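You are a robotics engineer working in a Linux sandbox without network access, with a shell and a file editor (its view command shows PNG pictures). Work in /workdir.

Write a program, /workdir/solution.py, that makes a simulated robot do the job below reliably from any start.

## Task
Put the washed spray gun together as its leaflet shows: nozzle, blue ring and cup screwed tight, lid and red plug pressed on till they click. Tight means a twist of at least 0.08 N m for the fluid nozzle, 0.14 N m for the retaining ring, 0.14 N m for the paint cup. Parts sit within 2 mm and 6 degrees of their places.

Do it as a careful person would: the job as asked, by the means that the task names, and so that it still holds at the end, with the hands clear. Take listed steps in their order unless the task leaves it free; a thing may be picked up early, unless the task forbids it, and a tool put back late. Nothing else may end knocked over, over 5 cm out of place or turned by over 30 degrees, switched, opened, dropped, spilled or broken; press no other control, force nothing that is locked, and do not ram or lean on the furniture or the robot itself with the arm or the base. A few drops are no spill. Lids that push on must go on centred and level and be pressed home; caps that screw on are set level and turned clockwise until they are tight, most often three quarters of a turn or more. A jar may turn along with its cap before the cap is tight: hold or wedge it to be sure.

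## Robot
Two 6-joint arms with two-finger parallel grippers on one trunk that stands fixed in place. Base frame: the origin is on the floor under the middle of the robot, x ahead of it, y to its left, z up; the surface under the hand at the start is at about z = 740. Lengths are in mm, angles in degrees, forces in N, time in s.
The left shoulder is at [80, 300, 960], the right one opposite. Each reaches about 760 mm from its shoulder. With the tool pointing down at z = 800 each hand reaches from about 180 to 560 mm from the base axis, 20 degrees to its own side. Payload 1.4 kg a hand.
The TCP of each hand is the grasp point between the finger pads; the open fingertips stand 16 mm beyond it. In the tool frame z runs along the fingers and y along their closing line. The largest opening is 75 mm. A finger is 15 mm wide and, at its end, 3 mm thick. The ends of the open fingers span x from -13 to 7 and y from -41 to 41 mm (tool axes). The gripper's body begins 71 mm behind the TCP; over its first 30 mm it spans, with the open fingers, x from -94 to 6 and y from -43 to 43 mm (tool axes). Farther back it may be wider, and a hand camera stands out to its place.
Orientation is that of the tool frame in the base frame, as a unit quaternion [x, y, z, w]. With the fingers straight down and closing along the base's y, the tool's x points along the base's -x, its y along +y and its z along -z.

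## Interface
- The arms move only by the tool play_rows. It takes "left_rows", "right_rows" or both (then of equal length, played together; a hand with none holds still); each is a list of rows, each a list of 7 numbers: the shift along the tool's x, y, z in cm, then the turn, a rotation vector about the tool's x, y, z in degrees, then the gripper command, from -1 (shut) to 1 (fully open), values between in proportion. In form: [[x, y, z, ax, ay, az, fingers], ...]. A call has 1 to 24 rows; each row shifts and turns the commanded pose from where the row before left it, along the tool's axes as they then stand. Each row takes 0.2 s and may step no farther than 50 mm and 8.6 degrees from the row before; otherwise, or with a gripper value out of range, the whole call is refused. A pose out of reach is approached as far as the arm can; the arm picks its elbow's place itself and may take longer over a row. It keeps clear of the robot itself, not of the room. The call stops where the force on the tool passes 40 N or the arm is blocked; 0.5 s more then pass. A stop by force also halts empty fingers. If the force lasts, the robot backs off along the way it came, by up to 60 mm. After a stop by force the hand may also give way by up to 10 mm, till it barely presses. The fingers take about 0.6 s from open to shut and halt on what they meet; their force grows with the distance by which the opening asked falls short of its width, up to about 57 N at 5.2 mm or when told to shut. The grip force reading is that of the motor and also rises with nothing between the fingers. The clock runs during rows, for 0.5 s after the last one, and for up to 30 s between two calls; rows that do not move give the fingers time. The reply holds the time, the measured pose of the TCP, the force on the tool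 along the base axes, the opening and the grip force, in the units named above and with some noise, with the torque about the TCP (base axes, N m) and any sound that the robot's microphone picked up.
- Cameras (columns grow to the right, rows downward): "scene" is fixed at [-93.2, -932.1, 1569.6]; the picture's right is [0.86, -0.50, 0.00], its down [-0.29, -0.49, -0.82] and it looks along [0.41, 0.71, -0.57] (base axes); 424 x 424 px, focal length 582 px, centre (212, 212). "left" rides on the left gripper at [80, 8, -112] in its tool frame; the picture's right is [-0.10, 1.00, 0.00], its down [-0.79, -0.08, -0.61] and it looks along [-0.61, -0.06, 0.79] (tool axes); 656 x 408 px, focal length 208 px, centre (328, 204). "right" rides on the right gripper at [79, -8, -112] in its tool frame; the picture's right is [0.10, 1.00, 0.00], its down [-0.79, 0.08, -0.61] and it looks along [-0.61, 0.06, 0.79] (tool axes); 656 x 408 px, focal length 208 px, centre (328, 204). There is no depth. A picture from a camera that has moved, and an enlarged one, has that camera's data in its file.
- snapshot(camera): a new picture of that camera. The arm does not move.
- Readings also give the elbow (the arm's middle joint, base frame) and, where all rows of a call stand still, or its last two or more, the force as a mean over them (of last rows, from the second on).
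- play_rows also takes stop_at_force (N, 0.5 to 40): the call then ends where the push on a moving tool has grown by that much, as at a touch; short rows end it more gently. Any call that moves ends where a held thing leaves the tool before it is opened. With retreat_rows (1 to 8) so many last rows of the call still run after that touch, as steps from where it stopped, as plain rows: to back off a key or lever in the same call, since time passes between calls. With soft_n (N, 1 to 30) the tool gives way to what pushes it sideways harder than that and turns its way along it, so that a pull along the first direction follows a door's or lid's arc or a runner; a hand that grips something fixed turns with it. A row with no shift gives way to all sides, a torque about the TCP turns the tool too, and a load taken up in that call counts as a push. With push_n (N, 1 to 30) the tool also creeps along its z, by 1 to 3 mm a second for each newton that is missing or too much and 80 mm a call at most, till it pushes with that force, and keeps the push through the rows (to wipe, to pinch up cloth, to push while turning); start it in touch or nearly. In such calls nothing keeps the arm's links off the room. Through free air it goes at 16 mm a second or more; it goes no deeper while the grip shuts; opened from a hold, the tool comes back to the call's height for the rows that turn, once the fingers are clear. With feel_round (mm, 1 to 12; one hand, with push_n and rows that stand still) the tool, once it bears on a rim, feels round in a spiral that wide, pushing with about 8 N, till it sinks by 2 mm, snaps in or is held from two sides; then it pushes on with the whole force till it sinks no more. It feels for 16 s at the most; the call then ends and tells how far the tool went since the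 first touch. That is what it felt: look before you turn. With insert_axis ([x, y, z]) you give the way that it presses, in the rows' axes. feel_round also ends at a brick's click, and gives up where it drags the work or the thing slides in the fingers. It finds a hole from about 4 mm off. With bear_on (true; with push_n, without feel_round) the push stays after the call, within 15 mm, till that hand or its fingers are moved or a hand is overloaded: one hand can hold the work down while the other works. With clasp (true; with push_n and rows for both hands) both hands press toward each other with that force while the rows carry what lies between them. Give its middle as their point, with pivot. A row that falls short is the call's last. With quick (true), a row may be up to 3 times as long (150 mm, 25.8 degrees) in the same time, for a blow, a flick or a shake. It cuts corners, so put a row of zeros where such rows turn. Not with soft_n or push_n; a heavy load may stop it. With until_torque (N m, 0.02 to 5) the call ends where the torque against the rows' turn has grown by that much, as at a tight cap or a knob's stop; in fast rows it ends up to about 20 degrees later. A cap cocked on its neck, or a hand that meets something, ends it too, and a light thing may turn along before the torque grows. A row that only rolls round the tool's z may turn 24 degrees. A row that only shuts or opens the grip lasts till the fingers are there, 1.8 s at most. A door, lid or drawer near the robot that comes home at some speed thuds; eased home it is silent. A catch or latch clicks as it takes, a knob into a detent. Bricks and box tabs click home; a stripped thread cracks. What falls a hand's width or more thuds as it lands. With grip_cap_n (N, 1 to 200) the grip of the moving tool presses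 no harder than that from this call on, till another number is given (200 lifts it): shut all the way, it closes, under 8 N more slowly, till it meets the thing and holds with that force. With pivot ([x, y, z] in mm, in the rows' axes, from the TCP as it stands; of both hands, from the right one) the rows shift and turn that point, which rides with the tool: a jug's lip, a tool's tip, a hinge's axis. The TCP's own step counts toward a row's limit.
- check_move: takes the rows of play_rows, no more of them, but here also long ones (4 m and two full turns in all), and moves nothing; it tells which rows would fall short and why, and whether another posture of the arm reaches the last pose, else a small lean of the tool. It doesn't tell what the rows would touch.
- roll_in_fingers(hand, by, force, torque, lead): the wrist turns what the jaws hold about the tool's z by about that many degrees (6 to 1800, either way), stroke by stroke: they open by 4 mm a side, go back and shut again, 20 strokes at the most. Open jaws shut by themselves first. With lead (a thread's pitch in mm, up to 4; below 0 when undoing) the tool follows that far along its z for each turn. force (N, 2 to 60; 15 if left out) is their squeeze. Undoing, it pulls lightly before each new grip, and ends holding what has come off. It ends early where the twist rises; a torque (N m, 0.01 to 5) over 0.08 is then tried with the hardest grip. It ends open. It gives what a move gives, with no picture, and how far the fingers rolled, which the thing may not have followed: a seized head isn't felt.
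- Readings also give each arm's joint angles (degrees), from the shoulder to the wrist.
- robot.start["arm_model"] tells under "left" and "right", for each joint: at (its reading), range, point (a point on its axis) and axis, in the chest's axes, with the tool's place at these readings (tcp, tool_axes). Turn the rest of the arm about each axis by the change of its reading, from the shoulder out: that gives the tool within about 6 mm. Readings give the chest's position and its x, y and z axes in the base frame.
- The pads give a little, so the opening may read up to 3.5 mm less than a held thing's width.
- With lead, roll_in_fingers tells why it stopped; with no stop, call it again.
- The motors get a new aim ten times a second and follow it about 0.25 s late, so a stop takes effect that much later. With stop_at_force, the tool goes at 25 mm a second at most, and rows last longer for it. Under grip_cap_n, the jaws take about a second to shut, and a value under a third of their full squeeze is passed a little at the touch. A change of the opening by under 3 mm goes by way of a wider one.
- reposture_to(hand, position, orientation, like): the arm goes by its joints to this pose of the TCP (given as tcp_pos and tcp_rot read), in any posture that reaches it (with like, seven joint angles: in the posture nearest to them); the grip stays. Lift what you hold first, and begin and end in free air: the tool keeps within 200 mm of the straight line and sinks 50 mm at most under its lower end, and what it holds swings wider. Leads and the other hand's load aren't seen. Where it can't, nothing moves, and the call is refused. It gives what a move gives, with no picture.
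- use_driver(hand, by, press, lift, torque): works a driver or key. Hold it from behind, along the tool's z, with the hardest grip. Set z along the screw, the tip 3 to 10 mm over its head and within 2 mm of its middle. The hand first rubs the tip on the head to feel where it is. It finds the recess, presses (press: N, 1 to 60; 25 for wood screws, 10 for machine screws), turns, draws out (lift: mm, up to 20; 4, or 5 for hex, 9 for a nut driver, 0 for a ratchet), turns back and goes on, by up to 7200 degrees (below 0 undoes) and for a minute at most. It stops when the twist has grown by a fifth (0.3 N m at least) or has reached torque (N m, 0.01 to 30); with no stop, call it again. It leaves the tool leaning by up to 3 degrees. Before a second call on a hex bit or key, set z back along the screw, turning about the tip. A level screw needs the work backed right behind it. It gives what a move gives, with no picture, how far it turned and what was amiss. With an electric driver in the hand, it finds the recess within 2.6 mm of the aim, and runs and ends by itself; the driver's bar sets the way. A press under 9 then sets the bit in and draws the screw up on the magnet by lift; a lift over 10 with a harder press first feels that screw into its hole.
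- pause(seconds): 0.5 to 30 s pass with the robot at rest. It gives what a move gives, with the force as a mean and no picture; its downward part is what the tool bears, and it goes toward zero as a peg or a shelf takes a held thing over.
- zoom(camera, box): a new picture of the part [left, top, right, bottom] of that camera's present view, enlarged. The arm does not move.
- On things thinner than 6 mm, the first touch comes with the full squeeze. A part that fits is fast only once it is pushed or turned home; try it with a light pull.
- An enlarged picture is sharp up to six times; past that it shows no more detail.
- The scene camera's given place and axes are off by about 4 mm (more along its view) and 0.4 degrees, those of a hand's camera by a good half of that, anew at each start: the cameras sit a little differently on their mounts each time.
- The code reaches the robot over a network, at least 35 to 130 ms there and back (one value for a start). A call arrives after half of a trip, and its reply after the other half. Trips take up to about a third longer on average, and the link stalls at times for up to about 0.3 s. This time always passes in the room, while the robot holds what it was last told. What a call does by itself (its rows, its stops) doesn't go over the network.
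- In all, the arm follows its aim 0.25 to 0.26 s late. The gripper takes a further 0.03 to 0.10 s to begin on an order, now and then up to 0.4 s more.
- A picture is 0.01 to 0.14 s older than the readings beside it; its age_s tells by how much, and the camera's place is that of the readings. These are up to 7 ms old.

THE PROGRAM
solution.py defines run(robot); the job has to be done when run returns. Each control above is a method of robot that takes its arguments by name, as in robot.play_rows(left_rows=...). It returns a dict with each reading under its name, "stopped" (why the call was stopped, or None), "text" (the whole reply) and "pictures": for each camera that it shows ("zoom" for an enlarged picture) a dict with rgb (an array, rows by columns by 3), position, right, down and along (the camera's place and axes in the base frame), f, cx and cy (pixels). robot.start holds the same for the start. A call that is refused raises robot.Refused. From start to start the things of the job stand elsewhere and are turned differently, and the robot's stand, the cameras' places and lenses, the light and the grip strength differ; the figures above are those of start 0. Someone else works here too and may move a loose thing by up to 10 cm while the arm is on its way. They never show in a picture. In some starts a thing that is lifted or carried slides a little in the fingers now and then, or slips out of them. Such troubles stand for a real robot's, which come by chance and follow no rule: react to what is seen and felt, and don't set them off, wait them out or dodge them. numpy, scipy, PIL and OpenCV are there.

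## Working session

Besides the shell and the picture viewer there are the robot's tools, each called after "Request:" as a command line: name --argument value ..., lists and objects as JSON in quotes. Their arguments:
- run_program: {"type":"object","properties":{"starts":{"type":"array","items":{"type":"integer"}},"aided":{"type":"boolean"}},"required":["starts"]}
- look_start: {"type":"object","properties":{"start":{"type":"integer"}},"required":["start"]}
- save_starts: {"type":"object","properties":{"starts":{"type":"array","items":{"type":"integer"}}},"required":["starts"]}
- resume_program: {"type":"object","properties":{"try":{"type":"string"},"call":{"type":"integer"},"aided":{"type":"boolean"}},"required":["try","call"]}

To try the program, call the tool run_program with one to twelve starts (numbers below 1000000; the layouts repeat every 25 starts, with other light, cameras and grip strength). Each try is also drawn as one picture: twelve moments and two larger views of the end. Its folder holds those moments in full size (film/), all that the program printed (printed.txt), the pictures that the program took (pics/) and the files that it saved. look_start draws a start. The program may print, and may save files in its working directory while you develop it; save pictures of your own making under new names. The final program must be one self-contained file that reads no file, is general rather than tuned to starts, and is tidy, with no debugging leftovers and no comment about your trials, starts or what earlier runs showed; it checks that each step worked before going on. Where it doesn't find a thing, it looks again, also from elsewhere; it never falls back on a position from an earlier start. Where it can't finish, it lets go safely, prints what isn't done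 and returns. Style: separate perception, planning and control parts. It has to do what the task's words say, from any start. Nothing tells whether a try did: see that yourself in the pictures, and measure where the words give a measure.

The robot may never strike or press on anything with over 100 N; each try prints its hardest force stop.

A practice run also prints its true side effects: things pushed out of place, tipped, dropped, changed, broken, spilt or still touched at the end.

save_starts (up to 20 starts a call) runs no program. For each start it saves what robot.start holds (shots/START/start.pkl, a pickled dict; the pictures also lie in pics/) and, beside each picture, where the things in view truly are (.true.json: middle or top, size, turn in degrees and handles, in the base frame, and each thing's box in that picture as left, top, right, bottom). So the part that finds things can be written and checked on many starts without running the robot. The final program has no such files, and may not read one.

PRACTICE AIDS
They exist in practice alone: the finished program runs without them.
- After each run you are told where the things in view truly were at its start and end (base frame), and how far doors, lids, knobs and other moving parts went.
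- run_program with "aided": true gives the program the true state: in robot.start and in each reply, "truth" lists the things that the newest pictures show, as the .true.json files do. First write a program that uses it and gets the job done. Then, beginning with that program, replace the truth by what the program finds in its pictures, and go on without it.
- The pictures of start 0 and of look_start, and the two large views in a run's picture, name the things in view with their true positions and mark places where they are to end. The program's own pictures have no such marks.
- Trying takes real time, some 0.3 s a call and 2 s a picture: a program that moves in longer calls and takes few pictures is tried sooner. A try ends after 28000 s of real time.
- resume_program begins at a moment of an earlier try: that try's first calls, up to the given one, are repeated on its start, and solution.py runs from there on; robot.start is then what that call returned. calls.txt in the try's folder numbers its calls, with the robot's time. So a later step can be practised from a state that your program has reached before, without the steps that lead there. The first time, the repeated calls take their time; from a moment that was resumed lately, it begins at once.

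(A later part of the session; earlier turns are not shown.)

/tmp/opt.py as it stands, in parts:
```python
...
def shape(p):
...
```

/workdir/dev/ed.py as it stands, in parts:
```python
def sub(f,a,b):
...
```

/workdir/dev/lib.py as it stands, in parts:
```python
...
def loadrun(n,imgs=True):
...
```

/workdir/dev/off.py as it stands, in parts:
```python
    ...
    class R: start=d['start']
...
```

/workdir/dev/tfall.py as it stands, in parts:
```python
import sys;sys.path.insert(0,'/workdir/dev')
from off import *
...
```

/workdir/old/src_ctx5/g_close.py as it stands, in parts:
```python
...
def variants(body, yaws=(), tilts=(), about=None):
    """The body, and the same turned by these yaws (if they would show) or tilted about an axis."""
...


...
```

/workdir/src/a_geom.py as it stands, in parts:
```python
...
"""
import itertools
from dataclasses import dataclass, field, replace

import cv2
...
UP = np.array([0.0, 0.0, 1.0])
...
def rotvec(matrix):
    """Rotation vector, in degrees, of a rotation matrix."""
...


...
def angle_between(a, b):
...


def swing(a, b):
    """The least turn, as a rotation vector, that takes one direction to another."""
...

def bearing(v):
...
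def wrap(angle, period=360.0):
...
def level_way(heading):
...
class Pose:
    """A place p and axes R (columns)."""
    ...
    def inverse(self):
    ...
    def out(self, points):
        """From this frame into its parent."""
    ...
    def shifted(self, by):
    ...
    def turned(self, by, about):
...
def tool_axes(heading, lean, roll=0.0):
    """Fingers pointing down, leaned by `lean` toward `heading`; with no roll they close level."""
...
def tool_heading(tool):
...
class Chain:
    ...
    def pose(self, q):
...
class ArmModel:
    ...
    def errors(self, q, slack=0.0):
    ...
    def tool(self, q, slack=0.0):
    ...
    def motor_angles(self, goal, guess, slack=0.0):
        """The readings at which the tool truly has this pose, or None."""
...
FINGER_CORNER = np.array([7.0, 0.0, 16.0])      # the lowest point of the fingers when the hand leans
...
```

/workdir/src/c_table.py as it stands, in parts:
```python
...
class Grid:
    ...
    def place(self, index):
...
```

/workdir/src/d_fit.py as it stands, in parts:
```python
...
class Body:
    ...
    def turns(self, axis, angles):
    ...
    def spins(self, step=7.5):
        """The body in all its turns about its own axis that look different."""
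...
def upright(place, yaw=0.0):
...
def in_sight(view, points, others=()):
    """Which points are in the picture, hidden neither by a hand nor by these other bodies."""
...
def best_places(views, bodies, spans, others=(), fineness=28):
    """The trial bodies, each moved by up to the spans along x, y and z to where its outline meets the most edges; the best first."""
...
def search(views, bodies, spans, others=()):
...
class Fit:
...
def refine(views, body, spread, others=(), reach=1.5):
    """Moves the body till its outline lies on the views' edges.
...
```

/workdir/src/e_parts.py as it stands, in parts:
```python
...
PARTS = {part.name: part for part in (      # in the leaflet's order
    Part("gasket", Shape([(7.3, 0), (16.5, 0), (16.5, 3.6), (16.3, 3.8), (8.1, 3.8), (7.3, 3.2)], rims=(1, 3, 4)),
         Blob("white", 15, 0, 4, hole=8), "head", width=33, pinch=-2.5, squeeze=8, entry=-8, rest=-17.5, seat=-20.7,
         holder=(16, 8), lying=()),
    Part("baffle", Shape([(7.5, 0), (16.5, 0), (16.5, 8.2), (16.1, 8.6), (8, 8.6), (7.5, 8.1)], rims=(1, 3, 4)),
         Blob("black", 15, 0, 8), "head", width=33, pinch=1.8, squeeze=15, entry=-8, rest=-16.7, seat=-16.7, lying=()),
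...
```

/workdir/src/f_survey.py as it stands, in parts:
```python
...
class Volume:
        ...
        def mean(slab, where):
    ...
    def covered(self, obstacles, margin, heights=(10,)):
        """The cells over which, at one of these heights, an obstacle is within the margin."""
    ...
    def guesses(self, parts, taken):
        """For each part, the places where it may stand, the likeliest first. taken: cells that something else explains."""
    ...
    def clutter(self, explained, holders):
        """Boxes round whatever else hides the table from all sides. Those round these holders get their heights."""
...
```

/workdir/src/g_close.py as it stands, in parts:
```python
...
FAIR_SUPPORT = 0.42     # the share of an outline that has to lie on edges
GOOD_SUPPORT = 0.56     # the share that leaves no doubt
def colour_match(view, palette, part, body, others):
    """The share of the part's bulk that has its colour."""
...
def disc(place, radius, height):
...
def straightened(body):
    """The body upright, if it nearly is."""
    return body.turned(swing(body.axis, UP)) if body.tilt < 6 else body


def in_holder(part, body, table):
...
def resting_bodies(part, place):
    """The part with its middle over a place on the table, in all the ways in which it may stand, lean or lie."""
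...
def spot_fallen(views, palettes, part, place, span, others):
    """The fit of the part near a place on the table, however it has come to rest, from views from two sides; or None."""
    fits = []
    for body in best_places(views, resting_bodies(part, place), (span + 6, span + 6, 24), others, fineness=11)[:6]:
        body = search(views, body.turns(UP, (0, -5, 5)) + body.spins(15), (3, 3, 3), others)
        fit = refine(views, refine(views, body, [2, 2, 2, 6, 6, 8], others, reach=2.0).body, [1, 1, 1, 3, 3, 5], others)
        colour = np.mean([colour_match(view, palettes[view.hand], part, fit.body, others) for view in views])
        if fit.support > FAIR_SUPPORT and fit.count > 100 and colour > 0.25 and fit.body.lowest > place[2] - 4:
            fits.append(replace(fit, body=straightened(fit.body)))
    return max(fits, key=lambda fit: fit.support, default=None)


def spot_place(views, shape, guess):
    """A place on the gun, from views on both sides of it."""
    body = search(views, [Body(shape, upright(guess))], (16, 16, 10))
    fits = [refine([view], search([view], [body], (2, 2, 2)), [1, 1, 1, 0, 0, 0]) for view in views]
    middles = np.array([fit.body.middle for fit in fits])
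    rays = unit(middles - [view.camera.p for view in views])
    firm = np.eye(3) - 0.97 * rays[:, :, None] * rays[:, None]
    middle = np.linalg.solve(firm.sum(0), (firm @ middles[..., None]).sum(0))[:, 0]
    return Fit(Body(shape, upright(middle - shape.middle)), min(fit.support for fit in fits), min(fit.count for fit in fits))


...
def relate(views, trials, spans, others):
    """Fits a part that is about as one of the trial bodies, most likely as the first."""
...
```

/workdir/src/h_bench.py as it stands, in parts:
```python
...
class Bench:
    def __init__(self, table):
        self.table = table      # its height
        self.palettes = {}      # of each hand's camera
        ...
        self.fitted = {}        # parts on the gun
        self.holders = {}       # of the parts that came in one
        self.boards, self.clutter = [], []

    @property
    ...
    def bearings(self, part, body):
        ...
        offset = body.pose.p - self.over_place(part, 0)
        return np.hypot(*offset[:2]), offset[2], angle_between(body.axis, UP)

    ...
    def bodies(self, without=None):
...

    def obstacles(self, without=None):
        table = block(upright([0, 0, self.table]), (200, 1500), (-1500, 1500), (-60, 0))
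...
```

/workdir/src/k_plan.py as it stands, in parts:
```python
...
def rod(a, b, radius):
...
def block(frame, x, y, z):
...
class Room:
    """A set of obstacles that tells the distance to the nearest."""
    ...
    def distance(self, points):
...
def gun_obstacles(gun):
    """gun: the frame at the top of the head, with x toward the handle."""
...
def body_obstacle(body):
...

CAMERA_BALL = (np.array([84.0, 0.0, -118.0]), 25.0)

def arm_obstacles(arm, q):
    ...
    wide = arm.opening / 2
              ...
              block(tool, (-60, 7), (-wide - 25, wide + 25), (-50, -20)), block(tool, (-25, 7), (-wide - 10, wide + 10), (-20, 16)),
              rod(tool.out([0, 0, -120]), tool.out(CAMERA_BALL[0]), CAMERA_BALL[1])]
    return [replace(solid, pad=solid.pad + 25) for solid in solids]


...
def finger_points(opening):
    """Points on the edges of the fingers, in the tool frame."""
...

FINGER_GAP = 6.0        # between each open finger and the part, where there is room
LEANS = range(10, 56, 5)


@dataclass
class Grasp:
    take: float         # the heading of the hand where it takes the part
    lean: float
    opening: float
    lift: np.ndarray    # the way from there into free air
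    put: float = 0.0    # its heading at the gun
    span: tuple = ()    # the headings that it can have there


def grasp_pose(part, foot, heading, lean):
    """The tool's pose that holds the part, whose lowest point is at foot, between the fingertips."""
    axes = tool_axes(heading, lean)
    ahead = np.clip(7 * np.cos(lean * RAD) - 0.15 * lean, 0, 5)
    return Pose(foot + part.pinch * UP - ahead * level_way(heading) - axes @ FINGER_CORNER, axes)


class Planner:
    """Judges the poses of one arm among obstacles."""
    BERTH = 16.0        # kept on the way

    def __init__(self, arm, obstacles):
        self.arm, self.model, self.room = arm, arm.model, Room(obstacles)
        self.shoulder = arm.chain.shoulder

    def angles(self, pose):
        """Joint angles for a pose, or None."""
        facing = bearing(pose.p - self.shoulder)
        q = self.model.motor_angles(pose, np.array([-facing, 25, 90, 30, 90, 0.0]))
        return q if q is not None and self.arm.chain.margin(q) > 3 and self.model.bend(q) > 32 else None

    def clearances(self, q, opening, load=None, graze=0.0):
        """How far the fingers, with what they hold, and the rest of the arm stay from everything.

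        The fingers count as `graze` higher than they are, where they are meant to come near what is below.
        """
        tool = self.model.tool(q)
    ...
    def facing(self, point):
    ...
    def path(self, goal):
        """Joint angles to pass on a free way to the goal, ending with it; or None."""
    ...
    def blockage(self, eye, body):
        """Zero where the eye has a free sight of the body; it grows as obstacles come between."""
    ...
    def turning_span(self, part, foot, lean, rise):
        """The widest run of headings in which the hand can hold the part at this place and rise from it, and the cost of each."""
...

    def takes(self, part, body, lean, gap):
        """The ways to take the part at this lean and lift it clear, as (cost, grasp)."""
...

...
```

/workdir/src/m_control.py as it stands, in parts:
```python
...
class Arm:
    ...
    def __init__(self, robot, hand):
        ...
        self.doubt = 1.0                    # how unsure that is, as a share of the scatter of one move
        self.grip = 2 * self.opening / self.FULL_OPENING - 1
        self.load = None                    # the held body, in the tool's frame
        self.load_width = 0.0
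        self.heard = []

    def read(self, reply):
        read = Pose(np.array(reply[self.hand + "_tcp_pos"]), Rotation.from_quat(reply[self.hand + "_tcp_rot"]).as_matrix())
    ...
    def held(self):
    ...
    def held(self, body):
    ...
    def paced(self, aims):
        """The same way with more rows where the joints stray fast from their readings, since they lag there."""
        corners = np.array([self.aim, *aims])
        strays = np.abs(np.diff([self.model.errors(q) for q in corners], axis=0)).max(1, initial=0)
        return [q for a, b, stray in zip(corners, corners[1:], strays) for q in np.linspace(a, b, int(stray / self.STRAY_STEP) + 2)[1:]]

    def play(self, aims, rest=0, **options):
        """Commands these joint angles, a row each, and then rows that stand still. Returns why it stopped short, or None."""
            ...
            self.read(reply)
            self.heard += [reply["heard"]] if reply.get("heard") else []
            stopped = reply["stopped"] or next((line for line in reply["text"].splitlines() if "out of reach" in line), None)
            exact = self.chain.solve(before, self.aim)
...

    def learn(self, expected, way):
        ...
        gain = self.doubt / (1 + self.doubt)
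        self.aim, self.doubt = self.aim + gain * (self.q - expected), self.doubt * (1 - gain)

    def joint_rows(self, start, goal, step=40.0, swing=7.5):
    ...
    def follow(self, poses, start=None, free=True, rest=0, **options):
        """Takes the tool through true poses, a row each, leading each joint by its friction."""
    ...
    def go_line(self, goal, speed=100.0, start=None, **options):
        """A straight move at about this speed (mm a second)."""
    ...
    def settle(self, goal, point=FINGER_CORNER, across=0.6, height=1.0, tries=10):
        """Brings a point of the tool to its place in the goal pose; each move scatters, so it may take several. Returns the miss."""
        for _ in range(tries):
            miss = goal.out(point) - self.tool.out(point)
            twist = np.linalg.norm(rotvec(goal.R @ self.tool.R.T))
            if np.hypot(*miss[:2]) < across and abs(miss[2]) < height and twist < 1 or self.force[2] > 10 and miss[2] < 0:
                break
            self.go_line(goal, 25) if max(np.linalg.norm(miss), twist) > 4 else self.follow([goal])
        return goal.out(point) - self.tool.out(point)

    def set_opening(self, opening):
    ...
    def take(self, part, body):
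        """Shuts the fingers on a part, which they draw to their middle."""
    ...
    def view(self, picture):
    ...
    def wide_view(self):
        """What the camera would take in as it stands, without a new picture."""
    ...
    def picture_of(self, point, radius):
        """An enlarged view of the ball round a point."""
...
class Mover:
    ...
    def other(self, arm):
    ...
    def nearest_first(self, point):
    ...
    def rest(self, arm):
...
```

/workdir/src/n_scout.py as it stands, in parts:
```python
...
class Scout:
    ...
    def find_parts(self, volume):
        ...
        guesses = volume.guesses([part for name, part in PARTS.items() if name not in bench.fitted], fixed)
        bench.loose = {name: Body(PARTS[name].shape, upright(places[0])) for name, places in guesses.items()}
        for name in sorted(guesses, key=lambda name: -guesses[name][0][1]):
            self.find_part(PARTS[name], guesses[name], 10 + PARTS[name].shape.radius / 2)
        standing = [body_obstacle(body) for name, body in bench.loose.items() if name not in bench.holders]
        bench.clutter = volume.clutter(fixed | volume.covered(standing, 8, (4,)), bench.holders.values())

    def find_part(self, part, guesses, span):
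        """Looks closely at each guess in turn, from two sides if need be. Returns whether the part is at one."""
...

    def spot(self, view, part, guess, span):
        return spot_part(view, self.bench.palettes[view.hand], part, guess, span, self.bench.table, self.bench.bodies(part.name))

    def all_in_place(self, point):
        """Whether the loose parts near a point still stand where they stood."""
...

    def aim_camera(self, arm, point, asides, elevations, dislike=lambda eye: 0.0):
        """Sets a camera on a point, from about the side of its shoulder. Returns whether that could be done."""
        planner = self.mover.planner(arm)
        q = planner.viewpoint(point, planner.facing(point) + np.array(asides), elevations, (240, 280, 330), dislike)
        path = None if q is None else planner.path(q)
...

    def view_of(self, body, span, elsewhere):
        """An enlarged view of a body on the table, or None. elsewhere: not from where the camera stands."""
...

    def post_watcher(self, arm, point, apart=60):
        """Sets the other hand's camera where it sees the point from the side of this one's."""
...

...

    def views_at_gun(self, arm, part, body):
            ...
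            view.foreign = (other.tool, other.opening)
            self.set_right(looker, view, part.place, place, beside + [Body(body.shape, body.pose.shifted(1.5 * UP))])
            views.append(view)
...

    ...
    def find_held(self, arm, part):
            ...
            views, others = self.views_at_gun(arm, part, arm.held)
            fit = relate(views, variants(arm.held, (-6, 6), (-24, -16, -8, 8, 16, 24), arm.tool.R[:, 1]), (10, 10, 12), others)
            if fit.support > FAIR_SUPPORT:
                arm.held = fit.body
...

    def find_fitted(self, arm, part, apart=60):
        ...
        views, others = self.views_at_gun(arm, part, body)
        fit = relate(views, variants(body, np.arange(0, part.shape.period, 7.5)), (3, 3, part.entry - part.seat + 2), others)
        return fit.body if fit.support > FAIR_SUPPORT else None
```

View /tmp/m.png

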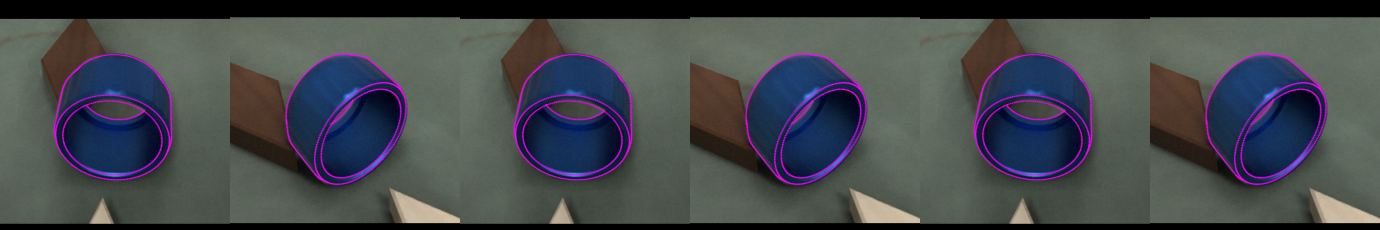

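```bash
cd /workdir; cat > /tmp/e3.py <<'E'
import sys;sys.path.insert(0,'/workdir/dev')
from ed import *
span('g_close.py','''    fits = []
    for body in best_places''','def spot_place','''    fits = []
    for body in best_places(views, resting_bodies(part, place), (span + 6, span + 6, 24), others, fineness=11)[:6]:
        body = search(views, body.turns(UP, (0, -5, 5)) + body.spins(15), (3, 3, 3), others)
        body = refine(views, body, [2, 2, 2, 6, 6, 8], others, reach=2.0).body
        singly = [refine([view], body, [1, 1, 1, 2, 2, 3], others) for view in views]
        support, count = np.mean([(fit.support, fit.count) for fit in singly], 0)
        colour = np.mean([colour_match(view, palettes[view.hand], part, body, others) for view in views])
        sunk, ray = max(place[2] - body.lowest, 0), np.mean([view.camera.p for view in views], 0) - body.middle
        if support > FAIR_SUPPORT + 0.03 and count > 60 and colour > 0.25 and sunk < 7:
            fits.append(Fit(straightened(body.shifted(ray * sunk / ray[2])), support, count))
    return max(fits, key=lambda fit: fit.support, default=None)


''')
# ---- bench
sub('h_bench.py','''        self.holders = {}       # of the parts that came in one
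''','''        self.holders = {}       # of the parts that came in one
        self.unknown = []       # things that were taken for parts, but are not to be made out
''')
sub('h_bench.py','angle_between(body.axis, UP)','body.tilt')
span('h_bench.py','    def obstacles(',None,'''    def things(self, without=None):
        """All that stands on the table, as obstacles."""
        gun = gun_obstacles(self.gun) if self.places else []
        return gun + self.boards + self.clutter + [body_obstacle(b) for b in self.bodies(without) + self.unknown + list(self.holders.values())]

    def obstacles(self, without=None):
        return [block(upright([0, 0, self.table]), (200, 1500), (-1500, 1500), (-60, 0))] + self.things(without)
''')
# ---- planning
sub('k_plan.py','CAMERA_BALL = (np.array([84.0, 0.0, -118.0]), 25.0)','CAMERA_BALL = (np.array([75.0, 0.0, -121.0]), 25.0)')
sub('k_plan.py','rod(tool.out([0, 0, -120]), tool.out(CAMERA_BALL[0]), CAMERA_BALL[1])]','rod(tool.out([0, 0, -120]), tool.out(CAMERA_BALL[0]), CAMERA_BALL[1] + 8)]')
span('k_plan.py','FINGER_GAP = ','class Planner:','''FINGER_GAP = 6.0        # between each open finger and the part, where there is room
LEANS = range(10, 56, 5)


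@dataclass
class Grasp:
    body: Body          # the part, as it was seen
    pose: Pose          # of the tool on it
    width: float
    opening: float
    lift: np.ndarray    # the way from there into free air
    put: float = 0.0    # the hand's heading at the gun
    span: tuple = ()    # the headings that it can have there; none if the grasp only serves to move the part

    def on(self, body):
        """The tool's pose on the part as it is seen now."""
        if body.lies:
            twist = wrap(bearing(body.axis) - bearing(self.body.axis))
        else:
            twist = wrap(body.yaw - self.body.yaw, 60) * (body.shape.period == 60)
        return self.pose.turned(UP * twist, self.body.middle).shifted(body.middle - self.body.middle)


def grasp_pose(part, foot, heading, lean):
    """The tool's pose that holds the upright part, whose lowest point is at foot, between the fingertips."""
    axes = tool_axes(heading, lean)
    short = np.interp(lean, (12, 37, 60, 85), (5, 0, 0, -5))
    return Pose(foot + part.pinch * UP - short * level_way(heading) - axes @ FINGER_CORNER, axes)


def kept_over(floor, pose):
    """The tool's pose, raised as far as its fingers need to clear the floor."""
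    return pose.shifted(UP * max(floor + 1 - pose.out(finger_points(0))[:, 2].min(), 0))


def fitting_holds(part, body, facing, lean):
    """Poses of the tool in which it holds the part so that this stands upright when the hand has that lean."""
    if body.lies:
        headings = [bearing(body.axis)]
    else:
        headings = facing + (wrap(body.yaw - facing, 60) + np.array([-60, 0, 60]) if part.by_flats else np.arange(-90, 91, 10))
    poses = [grasp_pose(part, body.pose.p, heading, lean).turned(swing(UP, body.axis), body.pose.p) for heading in headings]
    return [kept_over(body.lowest, pose) for pose in poses] if body.lies else poses


def moving_holds(part, body, facing):
    """Further poses of the tool that serve to move the part, with its width between the fingers."""
    if not body.lies:
        high = replace(part, pinch=part.highest_pinch)
        return [(pose, part.width) for lean in (0, 15, 30, 45, 50, 52, 54, 56, 58) for pose in fitting_holds(high, body, facing, lean)]
    across, holds = (body.pose.out([0, 0, part.pinch + 3]), part.width), []
    for aside, (point, width) in zip((0, 180, 90, -90), [across] * 2 + [(body.middle, part.shape.top)] * 2):
        for lean in range(-30, 51, 10) if width < 60 else ():
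            axes = tool_axes(bearing(body.axis) + aside, lean)
            holds.append((kept_over(body.lowest, Pose(point - axes @ [0, 0, 11], axes)), width))
    return holds


def free_spots(bench, name, shoulder):
    """Places on the table with room round them for a hand and the named part, the handiest first."""
    spots = np.array([(x, y, bench.table + 5) for x in range(330, 601, 30) for y in range(-360, 361, 30)])
    room = Room(bench.things(name)).distance(spots)
    merit = np.minimum(room, 80) - 0.2 * np.abs(np.linalg.norm((spots - shoulder)[:, :2], axis=1) - 400)
    return [spots[n] - 5 * UP for n in np.argsort(-merit) if room[n] > 40][:6]


''')
sub('k_plan.py','''        facing = bearing(pose.p - self.shoulder)
        q = self.model.motor_angles(pose, np.array([-facing, 25, 90, 30, 90, 0.0]))''','''        facing = self.facing(pose.p)
        q = self.model.motor_angles(pose, np.array([-facing, 25, 90, 30, 90, 0.6 * wrap(tool_heading(pose) - facing)]))''')
span('k_plan.py','    def takes(',None,'''    def approach(self, body, pose, width, gap):
        """The cost of taking the body in this pose and lifting it clear, and the grasp; or None."""
        opening, heading = width + 2 * gap, tool_heading(pose)
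        cost = self.cost(pose, opening) + (wrap(heading - self.facing(pose.p)) / 200) ** 2
        rise = 2 * body.middle[2] - body.lowest + 25 - pose.out(FINGER_CORNER)[2]
        for slant in (0.0, 0.6) if np.isfinite(cost) else ():
            lift = rise * (UP - slant * level_way(heading))
            worst = max(self.cost(pose.shifted(lift * share), opening) for share in (0.5, 1))
            if np.isfinite(worst):
                return cost + worst / 2 + slant / 4, Grasp(body, pose, width, opening, lift)
        return None

    def fitting_grasp(self, part, body, seat, rise, yaw, gap):
        """The best way to take the part and bring it to a seat, or None. yaw: how it should stand there, or None."""
        best, best_cost = None, np.inf
        for lean in range(50, 96, 5) if body.lies else LEANS:
            takes = [self.approach(body, pose, part.width, gap) for pose in fitting_holds(part, body, self.facing(body.middle), lean)]
            span, costs = self.turning_span(part, seat, lean, rise) if any(takes) else ((), ())
            if len(span) < (3 if part.fit == "screw" else 1):
                continue
            middle = (span[0] + span[-1]) / 2
            for cost, grasp in filter(None, takes):
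                wanted = middle if yaw is None or body.lies else middle + wrap(tool_heading(grasp.pose) + yaw - body.yaw - middle, 180)
                put = float(np.clip(wanted, span[0], span[-1]))
                cost += ((lean - 30) / 50) ** 2 + np.interp(put, span, costs)
                cost += ((put - middle) / 70) ** 2 + (put != wanted) + max(0, 1 - np.ptp(span) / 70)
                if cost < best_cost:
                    best, best_cost = replace(grasp, put=put, span=(span[0], span[-1])), cost
        return best

    def moving_grasps(self, part, body, gap):
        """The ways to take the part that only serve to move it, the best first."""
        takes = [(self.approach(body, pose, width, gap), width) for pose, width in moving_holds(part, body, self.facing(body.middle))]
        return [take[1] for take, _ in sorted([t for t in takes if t[0]], key=lambda t: t[0][0] + (t[1] != part.width))]

    def new_places(self, grasp, spots):
        """The places at these spots in which the hand can leave the part from this grasp, as bodies."""
        body = grasp.body
        for spot, aside in itertools.product(spots, (0, 40, -40, 80, -80, 105, -105)):
            twist = UP * wrap(self.facing(spot) + aside - (bearing(body.axis) if body.lies else tool_heading(grasp.pose)))
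            shift = spot - [*body.middle[:2], body.lowest]
            if self.approach(body.turned(twist).shifted(shift), grasp.pose.turned(twist, body.middle).shifted(shift), grasp.width, FINGER_GAP):
                yield body.turned(twist).shifted(shift)
''')
# ---- arm
sub('m_control.py','''        """The same way with more rows where the joints stray fast from their readings, since they lag there."""
        corners = np.array([self.aim, *aims])
        strays = np.abs(np.diff([self.model.errors(q) for q in corners], axis=0)).max(1, initial=0)
        return [q for a, b, stray in zip(corners, corners[1:], strays) for q in np.linspace(a, b, int(stray / self.STRAY_STEP) + 2)[1:]]
''','''        """The same way with more rows where they would be too long, or where the joints stray fast from their readings and so lag."""
        rows = []
        for a, b in zip([self.aim, *aims], aims):
            step, stray = self.chain.pose(a).inverse() @ self.chain.pose(b), np.abs(self.model.errors(b) - self.model.errors(a)).max()
            count = max(np.linalg.norm(step.p) / 46, np.linalg.norm(rotvec(step.R)) / 8.3, stray / self.STRAY_STEP)
            rows += list(np.linspace(a, b, int(count) + 2)[1:])
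        return rows
''')
sub('m_control.py','''        self.grip = 2 * self.opening''','''        self.learnt = np.zeros(6)           # by how much that has been corrected in all
        self.grip = 2 * self.opening''')
sub('m_control.py','''        self.heard = []

''','''        self.clicked = False                # whether something has snapped in, and not popped out since

''')
sub('m_control.py','''            self.heard += [reply["heard"]] if reply.get("heard") else []
''','''            for sound in re.findall("snap|pop", str(reply.get("heard"))):
                self.clicked = sound == "snap"
''')
sub('a_geom.py','import itertools\n','import itertools\nimport re\n')
sub('m_control.py','''        self.aim, self.doubt = self.aim + gain * (self.q - expected), self.doubt * (1 - gain)
''','''        correction = gain * (self.q - expected)
        self.aim, self.learnt, self.doubt = self.aim + correction, self.learnt + correction, self.doubt * (1 - gain)
''')
sub('m_control.py','''        for _ in range(tries):
            miss = goal.out(point) - self.tool.out(point)
            twist = np.linalg.norm(rotvec(goal.R @ self.tool.R.T))
            if np.hypot(*miss[:2]) < across and abs(miss[2]) < height and twist < 1 or self.force[2] > 10 and miss[2] < 0:
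                break
            self.go_line(goal, 25) if max(np.linalg.norm(miss), twist) > 4 else self.follow([goal])
        return goal.out(point) - self.tool.out(point)
''','''        learnt, misses = self.learnt, []
        while True:
            miss = goal.out(point) - self.tool.out(point)
            twist = np.linalg.norm(rotvec(goal.R @ self.tool.R.T))
            if np.hypot(*miss[:2]) < across and abs(miss[2]) < height and twist < 1:
                return miss
            misses.append(miss)
            lasting = len(misses) > 3 and np.linalg.norm(np.mean(misses[-3:], 0)) > 1.3
            bears = self.force[2] > 10 and miss[2] < 0
            if bears or len(misses) > tries:
                if bears or lasting:        # something holds the tool back, so its misses have told nothing of the command
                    self.aim, self.learnt = self.aim - (self.learnt - learnt), learnt
                return miss
            self.doubt += 0.4 * lasting
            if max(np.linalg.norm(miss), twist) > 4:
                self.go_line(goal, 25)
            else:
                self.follow([goal])

    def feel_in(self, force):
        """Lets the held part, which bears on a rim, feel its way down."""
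        self.play([], rest=3, push_n=force, feel_round=3, insert_axis=(self.chain.pose(self.q).R.T @ -UP).tolist())
        self.aim, self.doubt = self.q.copy(), 2.0
''')
# ---- scout
sub('n_scout.py','''        bench.loose = {name: Body(PARTS[name].shape, upright(places[0])) for name, places in guesses.items()}
        for name in sorted(guesses, key=lambda name: -guesses[name][0][1]):
            self.find_part(PARTS[name], guesses[name], 10 + PARTS[name].shape.radius / 2)
        standing = [body_obstacle(body) for name, body in bench.loose.items() if name not in bench.holders]
        bench.clutter = volume.clutter(fixed | volume.covered(standing, 8, (4,)), bench.holders.values())
''','''        guessed = {name: Body(PARTS[name].shape, upright(places[0])) for name, places in guesses.items()}
        bench.loose, bench.unknown = dict(guessed), []
        for name in sorted(guesses, key=lambda name: -guesses[name][0][1]):
            del bench.loose[name]
            body = next(filter(None, (self.find_part(PARTS[name], guess) for guess in guesses[name])), None)
            if body is None:
                bench.unknown.append(guessed[name])
                continue
            bench.loose[name] = body
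            if in_holder(PARTS[name], body, bench.table):
                bench.holders[name] = disc([*body.pose.p[:2], bench.table], 15, PARTS[name].holder[1])
        bench.unknown = [a for a in bench.unknown if all(np.hypot(*(a.middle - b.middle)[:2]) > a.shape.radius + 25 for b in bench.bodies())]
        standing = [body_obstacle(body) for name, body in bench.loose.items() if not in_holder(PARTS[name], body, bench.table)]
        bench.clutter = volume.clutter(fixed | volume.covered(standing, 8, (4, 14, 24)), bench.holders.values())
''')
span('n_scout.py','    def find_part(self','    def spot(self','''    def find_part(self, part, guess):
        """The part as it rests near a guessed place, or None; looked at closely, from two sides if need be."""
        bench, span = self.bench, 10 + part.shape.radius / 2
        trials = [Body(part.shape, upright([*guess[:2], bench.table + foot])) for foot in part.feet]
        views, fair = [], []
        while len(views) < 2 and (view := self.view_of(Body(part.shape, upright(guess)), span + 4, *views)):
            views.append(view)
            fits = [self.spot(view, part, trial, span) for trial in trials]
            fit = max(filter(None, fits), key=lambda fit: fit.support + 0.05 * (fit is fits[0]), default=None)
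            if fit and fit.support > GOOD_SUPPORT:
                return fit.body
            fair += [fit] * bool(fit)
        fallen = views and spot_fallen(views, bench.palettes, part, trials[-1].pose.p, span, bench.bodies(part.name))
        fits = [fallen] * bool(fallen) + fair * (len(fair) == len(views))
        return max(fits, key=lambda fit: fit.support + 0.03 * (fit is not fallen)).body if fits else None

''')
span('n_scout.py','    def all_in_place(','    def aim_camera','''    def is_in_place(self, name):
        """Whether a loose part still rests where it did; looked at from two sides if need be."""
        body, views = self.bench.loose[name], []
        while len(views) < 2 and (view := self.view_of(body, 6, *views)):
            if self.spot(view, PARTS[name], body, 6):
                return True
            views.append(view)
        return False

    def all_in_place(self, point):
        return all(self.is_in_place(name) for name, body in self.bench.loose.items() if np.linalg.norm(body.pose.p - point) < 200)

''')
sub('n_scout.py','elevations, (240, 280, 330), dislike)','elevations, (240, 280, 330, 390), dislike)')
span('n_scout.py','    def view_of(','    def post_watcher','''    def view_of(self, body, span, unlike=None):
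        """An enlarged view of a body on the table, from another side than the view `unlike`; or None."""
        radius = body.shape.reach + span
        ball = body.middle + radius * np.vstack([np.eye(3), -np.eye(3)])
        for arm in self.mover.nearest_first(body.middle):
            sight, wide = Planner(arm, self.bench.obstacles()), arm.wide_view()

            def dislike(eye):
                line = body.middle - eye
                if unlike and angle_between(line, body.middle - unlike.camera.p) < 25:
                    return np.inf
                return 2 * sight.blockage(eye, body) + max(angle_between(line, -UP) - 50, 0) / 40
            line = body.middle - wide.camera.p
            if np.linalg.norm(line) > 360 or angle_between(line, -UP) < 25 or dislike(wide.camera.p) > 0.3 or not in_sight(wide, ball).all():
                self.mover.rest(self.mover.other(arm))
                if not self.aim_camera(arm, body.middle, (0, -20, 20, -40, 40), (45, 58, 33), dislike):
                    continue
            return arm.picture_of(body.middle, radius)
        return None

''')
sub('n_scout.py','beside + [Body(body.shape, body.pose.shifted(1.5 * UP))]','beside + [body.shifted(1.5 * UP)]')
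sub('n_scout.py','''            fit = relate(views, variants(arm.held, (-6, 6), (-24, -16, -8, 8, 16, 24), arm.tool.R[:, 1]), (10, 10, 12), others)
''','''            spins = arm.held.spins(10) if apart else arm.held.turns(UP, (-6, 6) if part.shape.period else ())
            fit = relate(views, arm.held.turns(arm.tool.R[:, 1], (0, -8, 8, -16, 16, -24, 24)) + spins, (10, 10, 12), others)
''')
sub('n_scout.py','variants(body, np.arange(0, part.shape.period, 7.5))','body.spins()')
E
python3 /tmp/e3.py; python3 dev/tfall.py 1; python3 - <<'E'
import sys;sys.path.insert(0,'/workdir/dev')
from lib import *
D,V=loadrun('35_8',False)
print([(r.get('heard')) for n,k,r in D['log'] if r.get('heard')])
for i in range(885,892): print(D['log'][i][2].get('right_force'))
E
```

```text
36_2 air cap apart 28 up [None, None] (array([ 0.21, -0.18,  0.27]), 97, 164, 'low 0.0', 's 0.76', np.float64(405.5)) 5.7s
36_2 filter apart 28 up [0.47, 0.43, 0.48, None] (array([ 1.32, -0.56,  0.61]), 90, -176, 'low 0.0', 's 0.77', np.float64(214.5)) 1.9s
36_2 cup apart 27 up [None, None, None, None] (array([ 1.16, -0.03,  1.6 ]), 90, -12, 'low 0.0', 's 0.75', np.float64(405.0)) 2.2s
36_2 plug apart 0 up [0.43, None, None, None] (array([-0.11,  0.37,  0.42]), 90, -90, 'low 0.0', 's 0.77', np.float64(249.0)) 2.3s
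36_6 nozzle apart 28 up [0.43, None] (array([-0.02, -0.67,  0.86]), 124, -111, 'low 0.0', 's 0.75', np.float64(351.5)) 4.6s
36_6 air cap apart 0 up [None, None] (array([-8.3 , -1.64,  0.08]), 100, 79, 'low 0.0', 's 0.45', np.float64(365.0)) 6.0s
36_6 ring apart 28 up [None, None] (array([-0.32, -2.16,  1.4 ]), 90, -10, 'low 0.0', 's 0.55', np.float64(469.0)) 1.8s
36_6 cup apart 28 up [None, None, None, None] (array([ 0.11, -1.28,  0.99]), 90, -168, 'low 0.6', 's 0.69', np.float64(525.0)) 2.0s
36_6 plug apart 0 up [None, None, None, None] (array([-1.04, -1.11,  1.19]), 91, 170, 'low 0.9', 's 0.63', np.float64(244.0)) 2.3s
['snap', 'snap', 'pop']
[0.0, -0.3, 4.5]
[-0.7, -0.1, 2.7]
[-1.9, -1.3, 5.3]
[0.2, 0.4, 9.1]
[-0.3, -1.0, 10.7]
[-4.2, -1.6, -6.0]
[-0.4, -0.4, -0.7]
```

```bash
cd /workdir; for n in gasket baffle nozzle "air cap" ring filter cup strainer lid plug; do echo -n "$n: "; cat runs/035_*/log.txt runs/034_start{5,9}/log.txt | grep -B1 "is_seated: " | grep "relate: $n " | sed -E 's/.*relate: [a-z ]+\[ *([-0-9.]+) +([-0-9.]+) +([-0-9.]+) *\].* s([0-9.]+) n([0-9]+).*/\3(s\4)/' | head -12 | tr '\n' ' '; echo; done; grep -h "relate: air cap" runs/035_start{1,6,7}/log.txt | sed -E 's/.*line ([-0-9.]+).* s([0-9.]+) .*TRUE.* y([-0-9]+).*/\1|\3/' | tr '\n' ' '
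```

```text
gasket: -20.64(s0.84) -20.44(s0.75) -20.56(s0.82) -20.64(s0.75) -20.54(s0.79) -20.49(s0.77) -20.5(s0.78) -20.56(s0.75) -20.65(s0.81) -20.71(s0.77) 
baffle: -16.65(s0.73) -16.86(s0.61) -16.63(s0.77) -16.58(s0.72) -16.54(s0.72) -16.58(s0.70) -16.63(s0.70) -16.45(s0.72) -16.41(s0.72) -16.44(s0.79) 
nozzle: -7.55(s0.69) -7.76(s0.64) -7.71(s0.70) -7.85(s0.63) -7.56(s0.64) -7.69(s0.61) -7.67(s0.66) -7.88(s0.65) -7.71(s0.69) -7.65(s0.66) 
air cap: -8.2(s0.62) -8.21(s0.63) -7.73(s0.65) -8.06(s0.65) -8.52(s0.60) -8.49(s0.61) -7.7(s0.61) -8.18(s0.49) -8.14(s0.65) -8.16(s0.66) -7.74(s0.63) -8.09(s0.70) 
ring: -24.77(s0.72) -24.54(s0.65) -24.66(s0.65) -24.53(s0.59) -24.81(s0.54) -24.71(s0.64) -24.6(s0.59) -24.(s0.55) -23.83(s0.58) 
filter: -10.99(s0.79) -10.94(s0.65) -11.18(s0.66) -10.96(s0.73) -10.85(s0.54) -10.81(s0.68) -11.04(s0.70) -11.11(s0.73) -10.79(s0.71) 
cup: -12.04(s0.59) -11.91(s0.58) -12.05(s0.66) -11.7(s0.55) -11.8(s0.52) -11.91(s0.59) -12.58(s0.60) -12.6(s0.57) 
strainer: 60.03(s0.65) 61.01(s0.77) 60.94(s0.75) 61.34(s0.55) 61.05(s0.81) 60.66(s0.73) 60.56(s0.81) 60.62(s0.68) 
lid: 66.46(s0.79) 67.38(s0.63) 67.16(s0.68) 67.35(s0.62) 66.61(s0.63) 66.93(s0.58) 66.72(s0.75) 66.59(s0.68) 
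plug: 82.38(s0.70) 82.41(s0.53) 82.33(s0.67) 82.51(s0.54) 82.51(s0.60) 83.59(s0.57) 82.27(s0.64) 82.65(s0.63) 
-0.2|-90 -0.0|-90 -0.1|-90 -0.1|-90 -0.0|-90 0.2|-90 0.1|-90 -0.3|-90 0.1|-90 0.5|-90 0.5|-90 0.3|-90 0.6|-90 1.1|-91 1.0|-90 -0.4|-89 0.3|-89 -0.0|-89 -0.8|-89 -0.8|-89 -1.5|-88 -1.6|-88 
```

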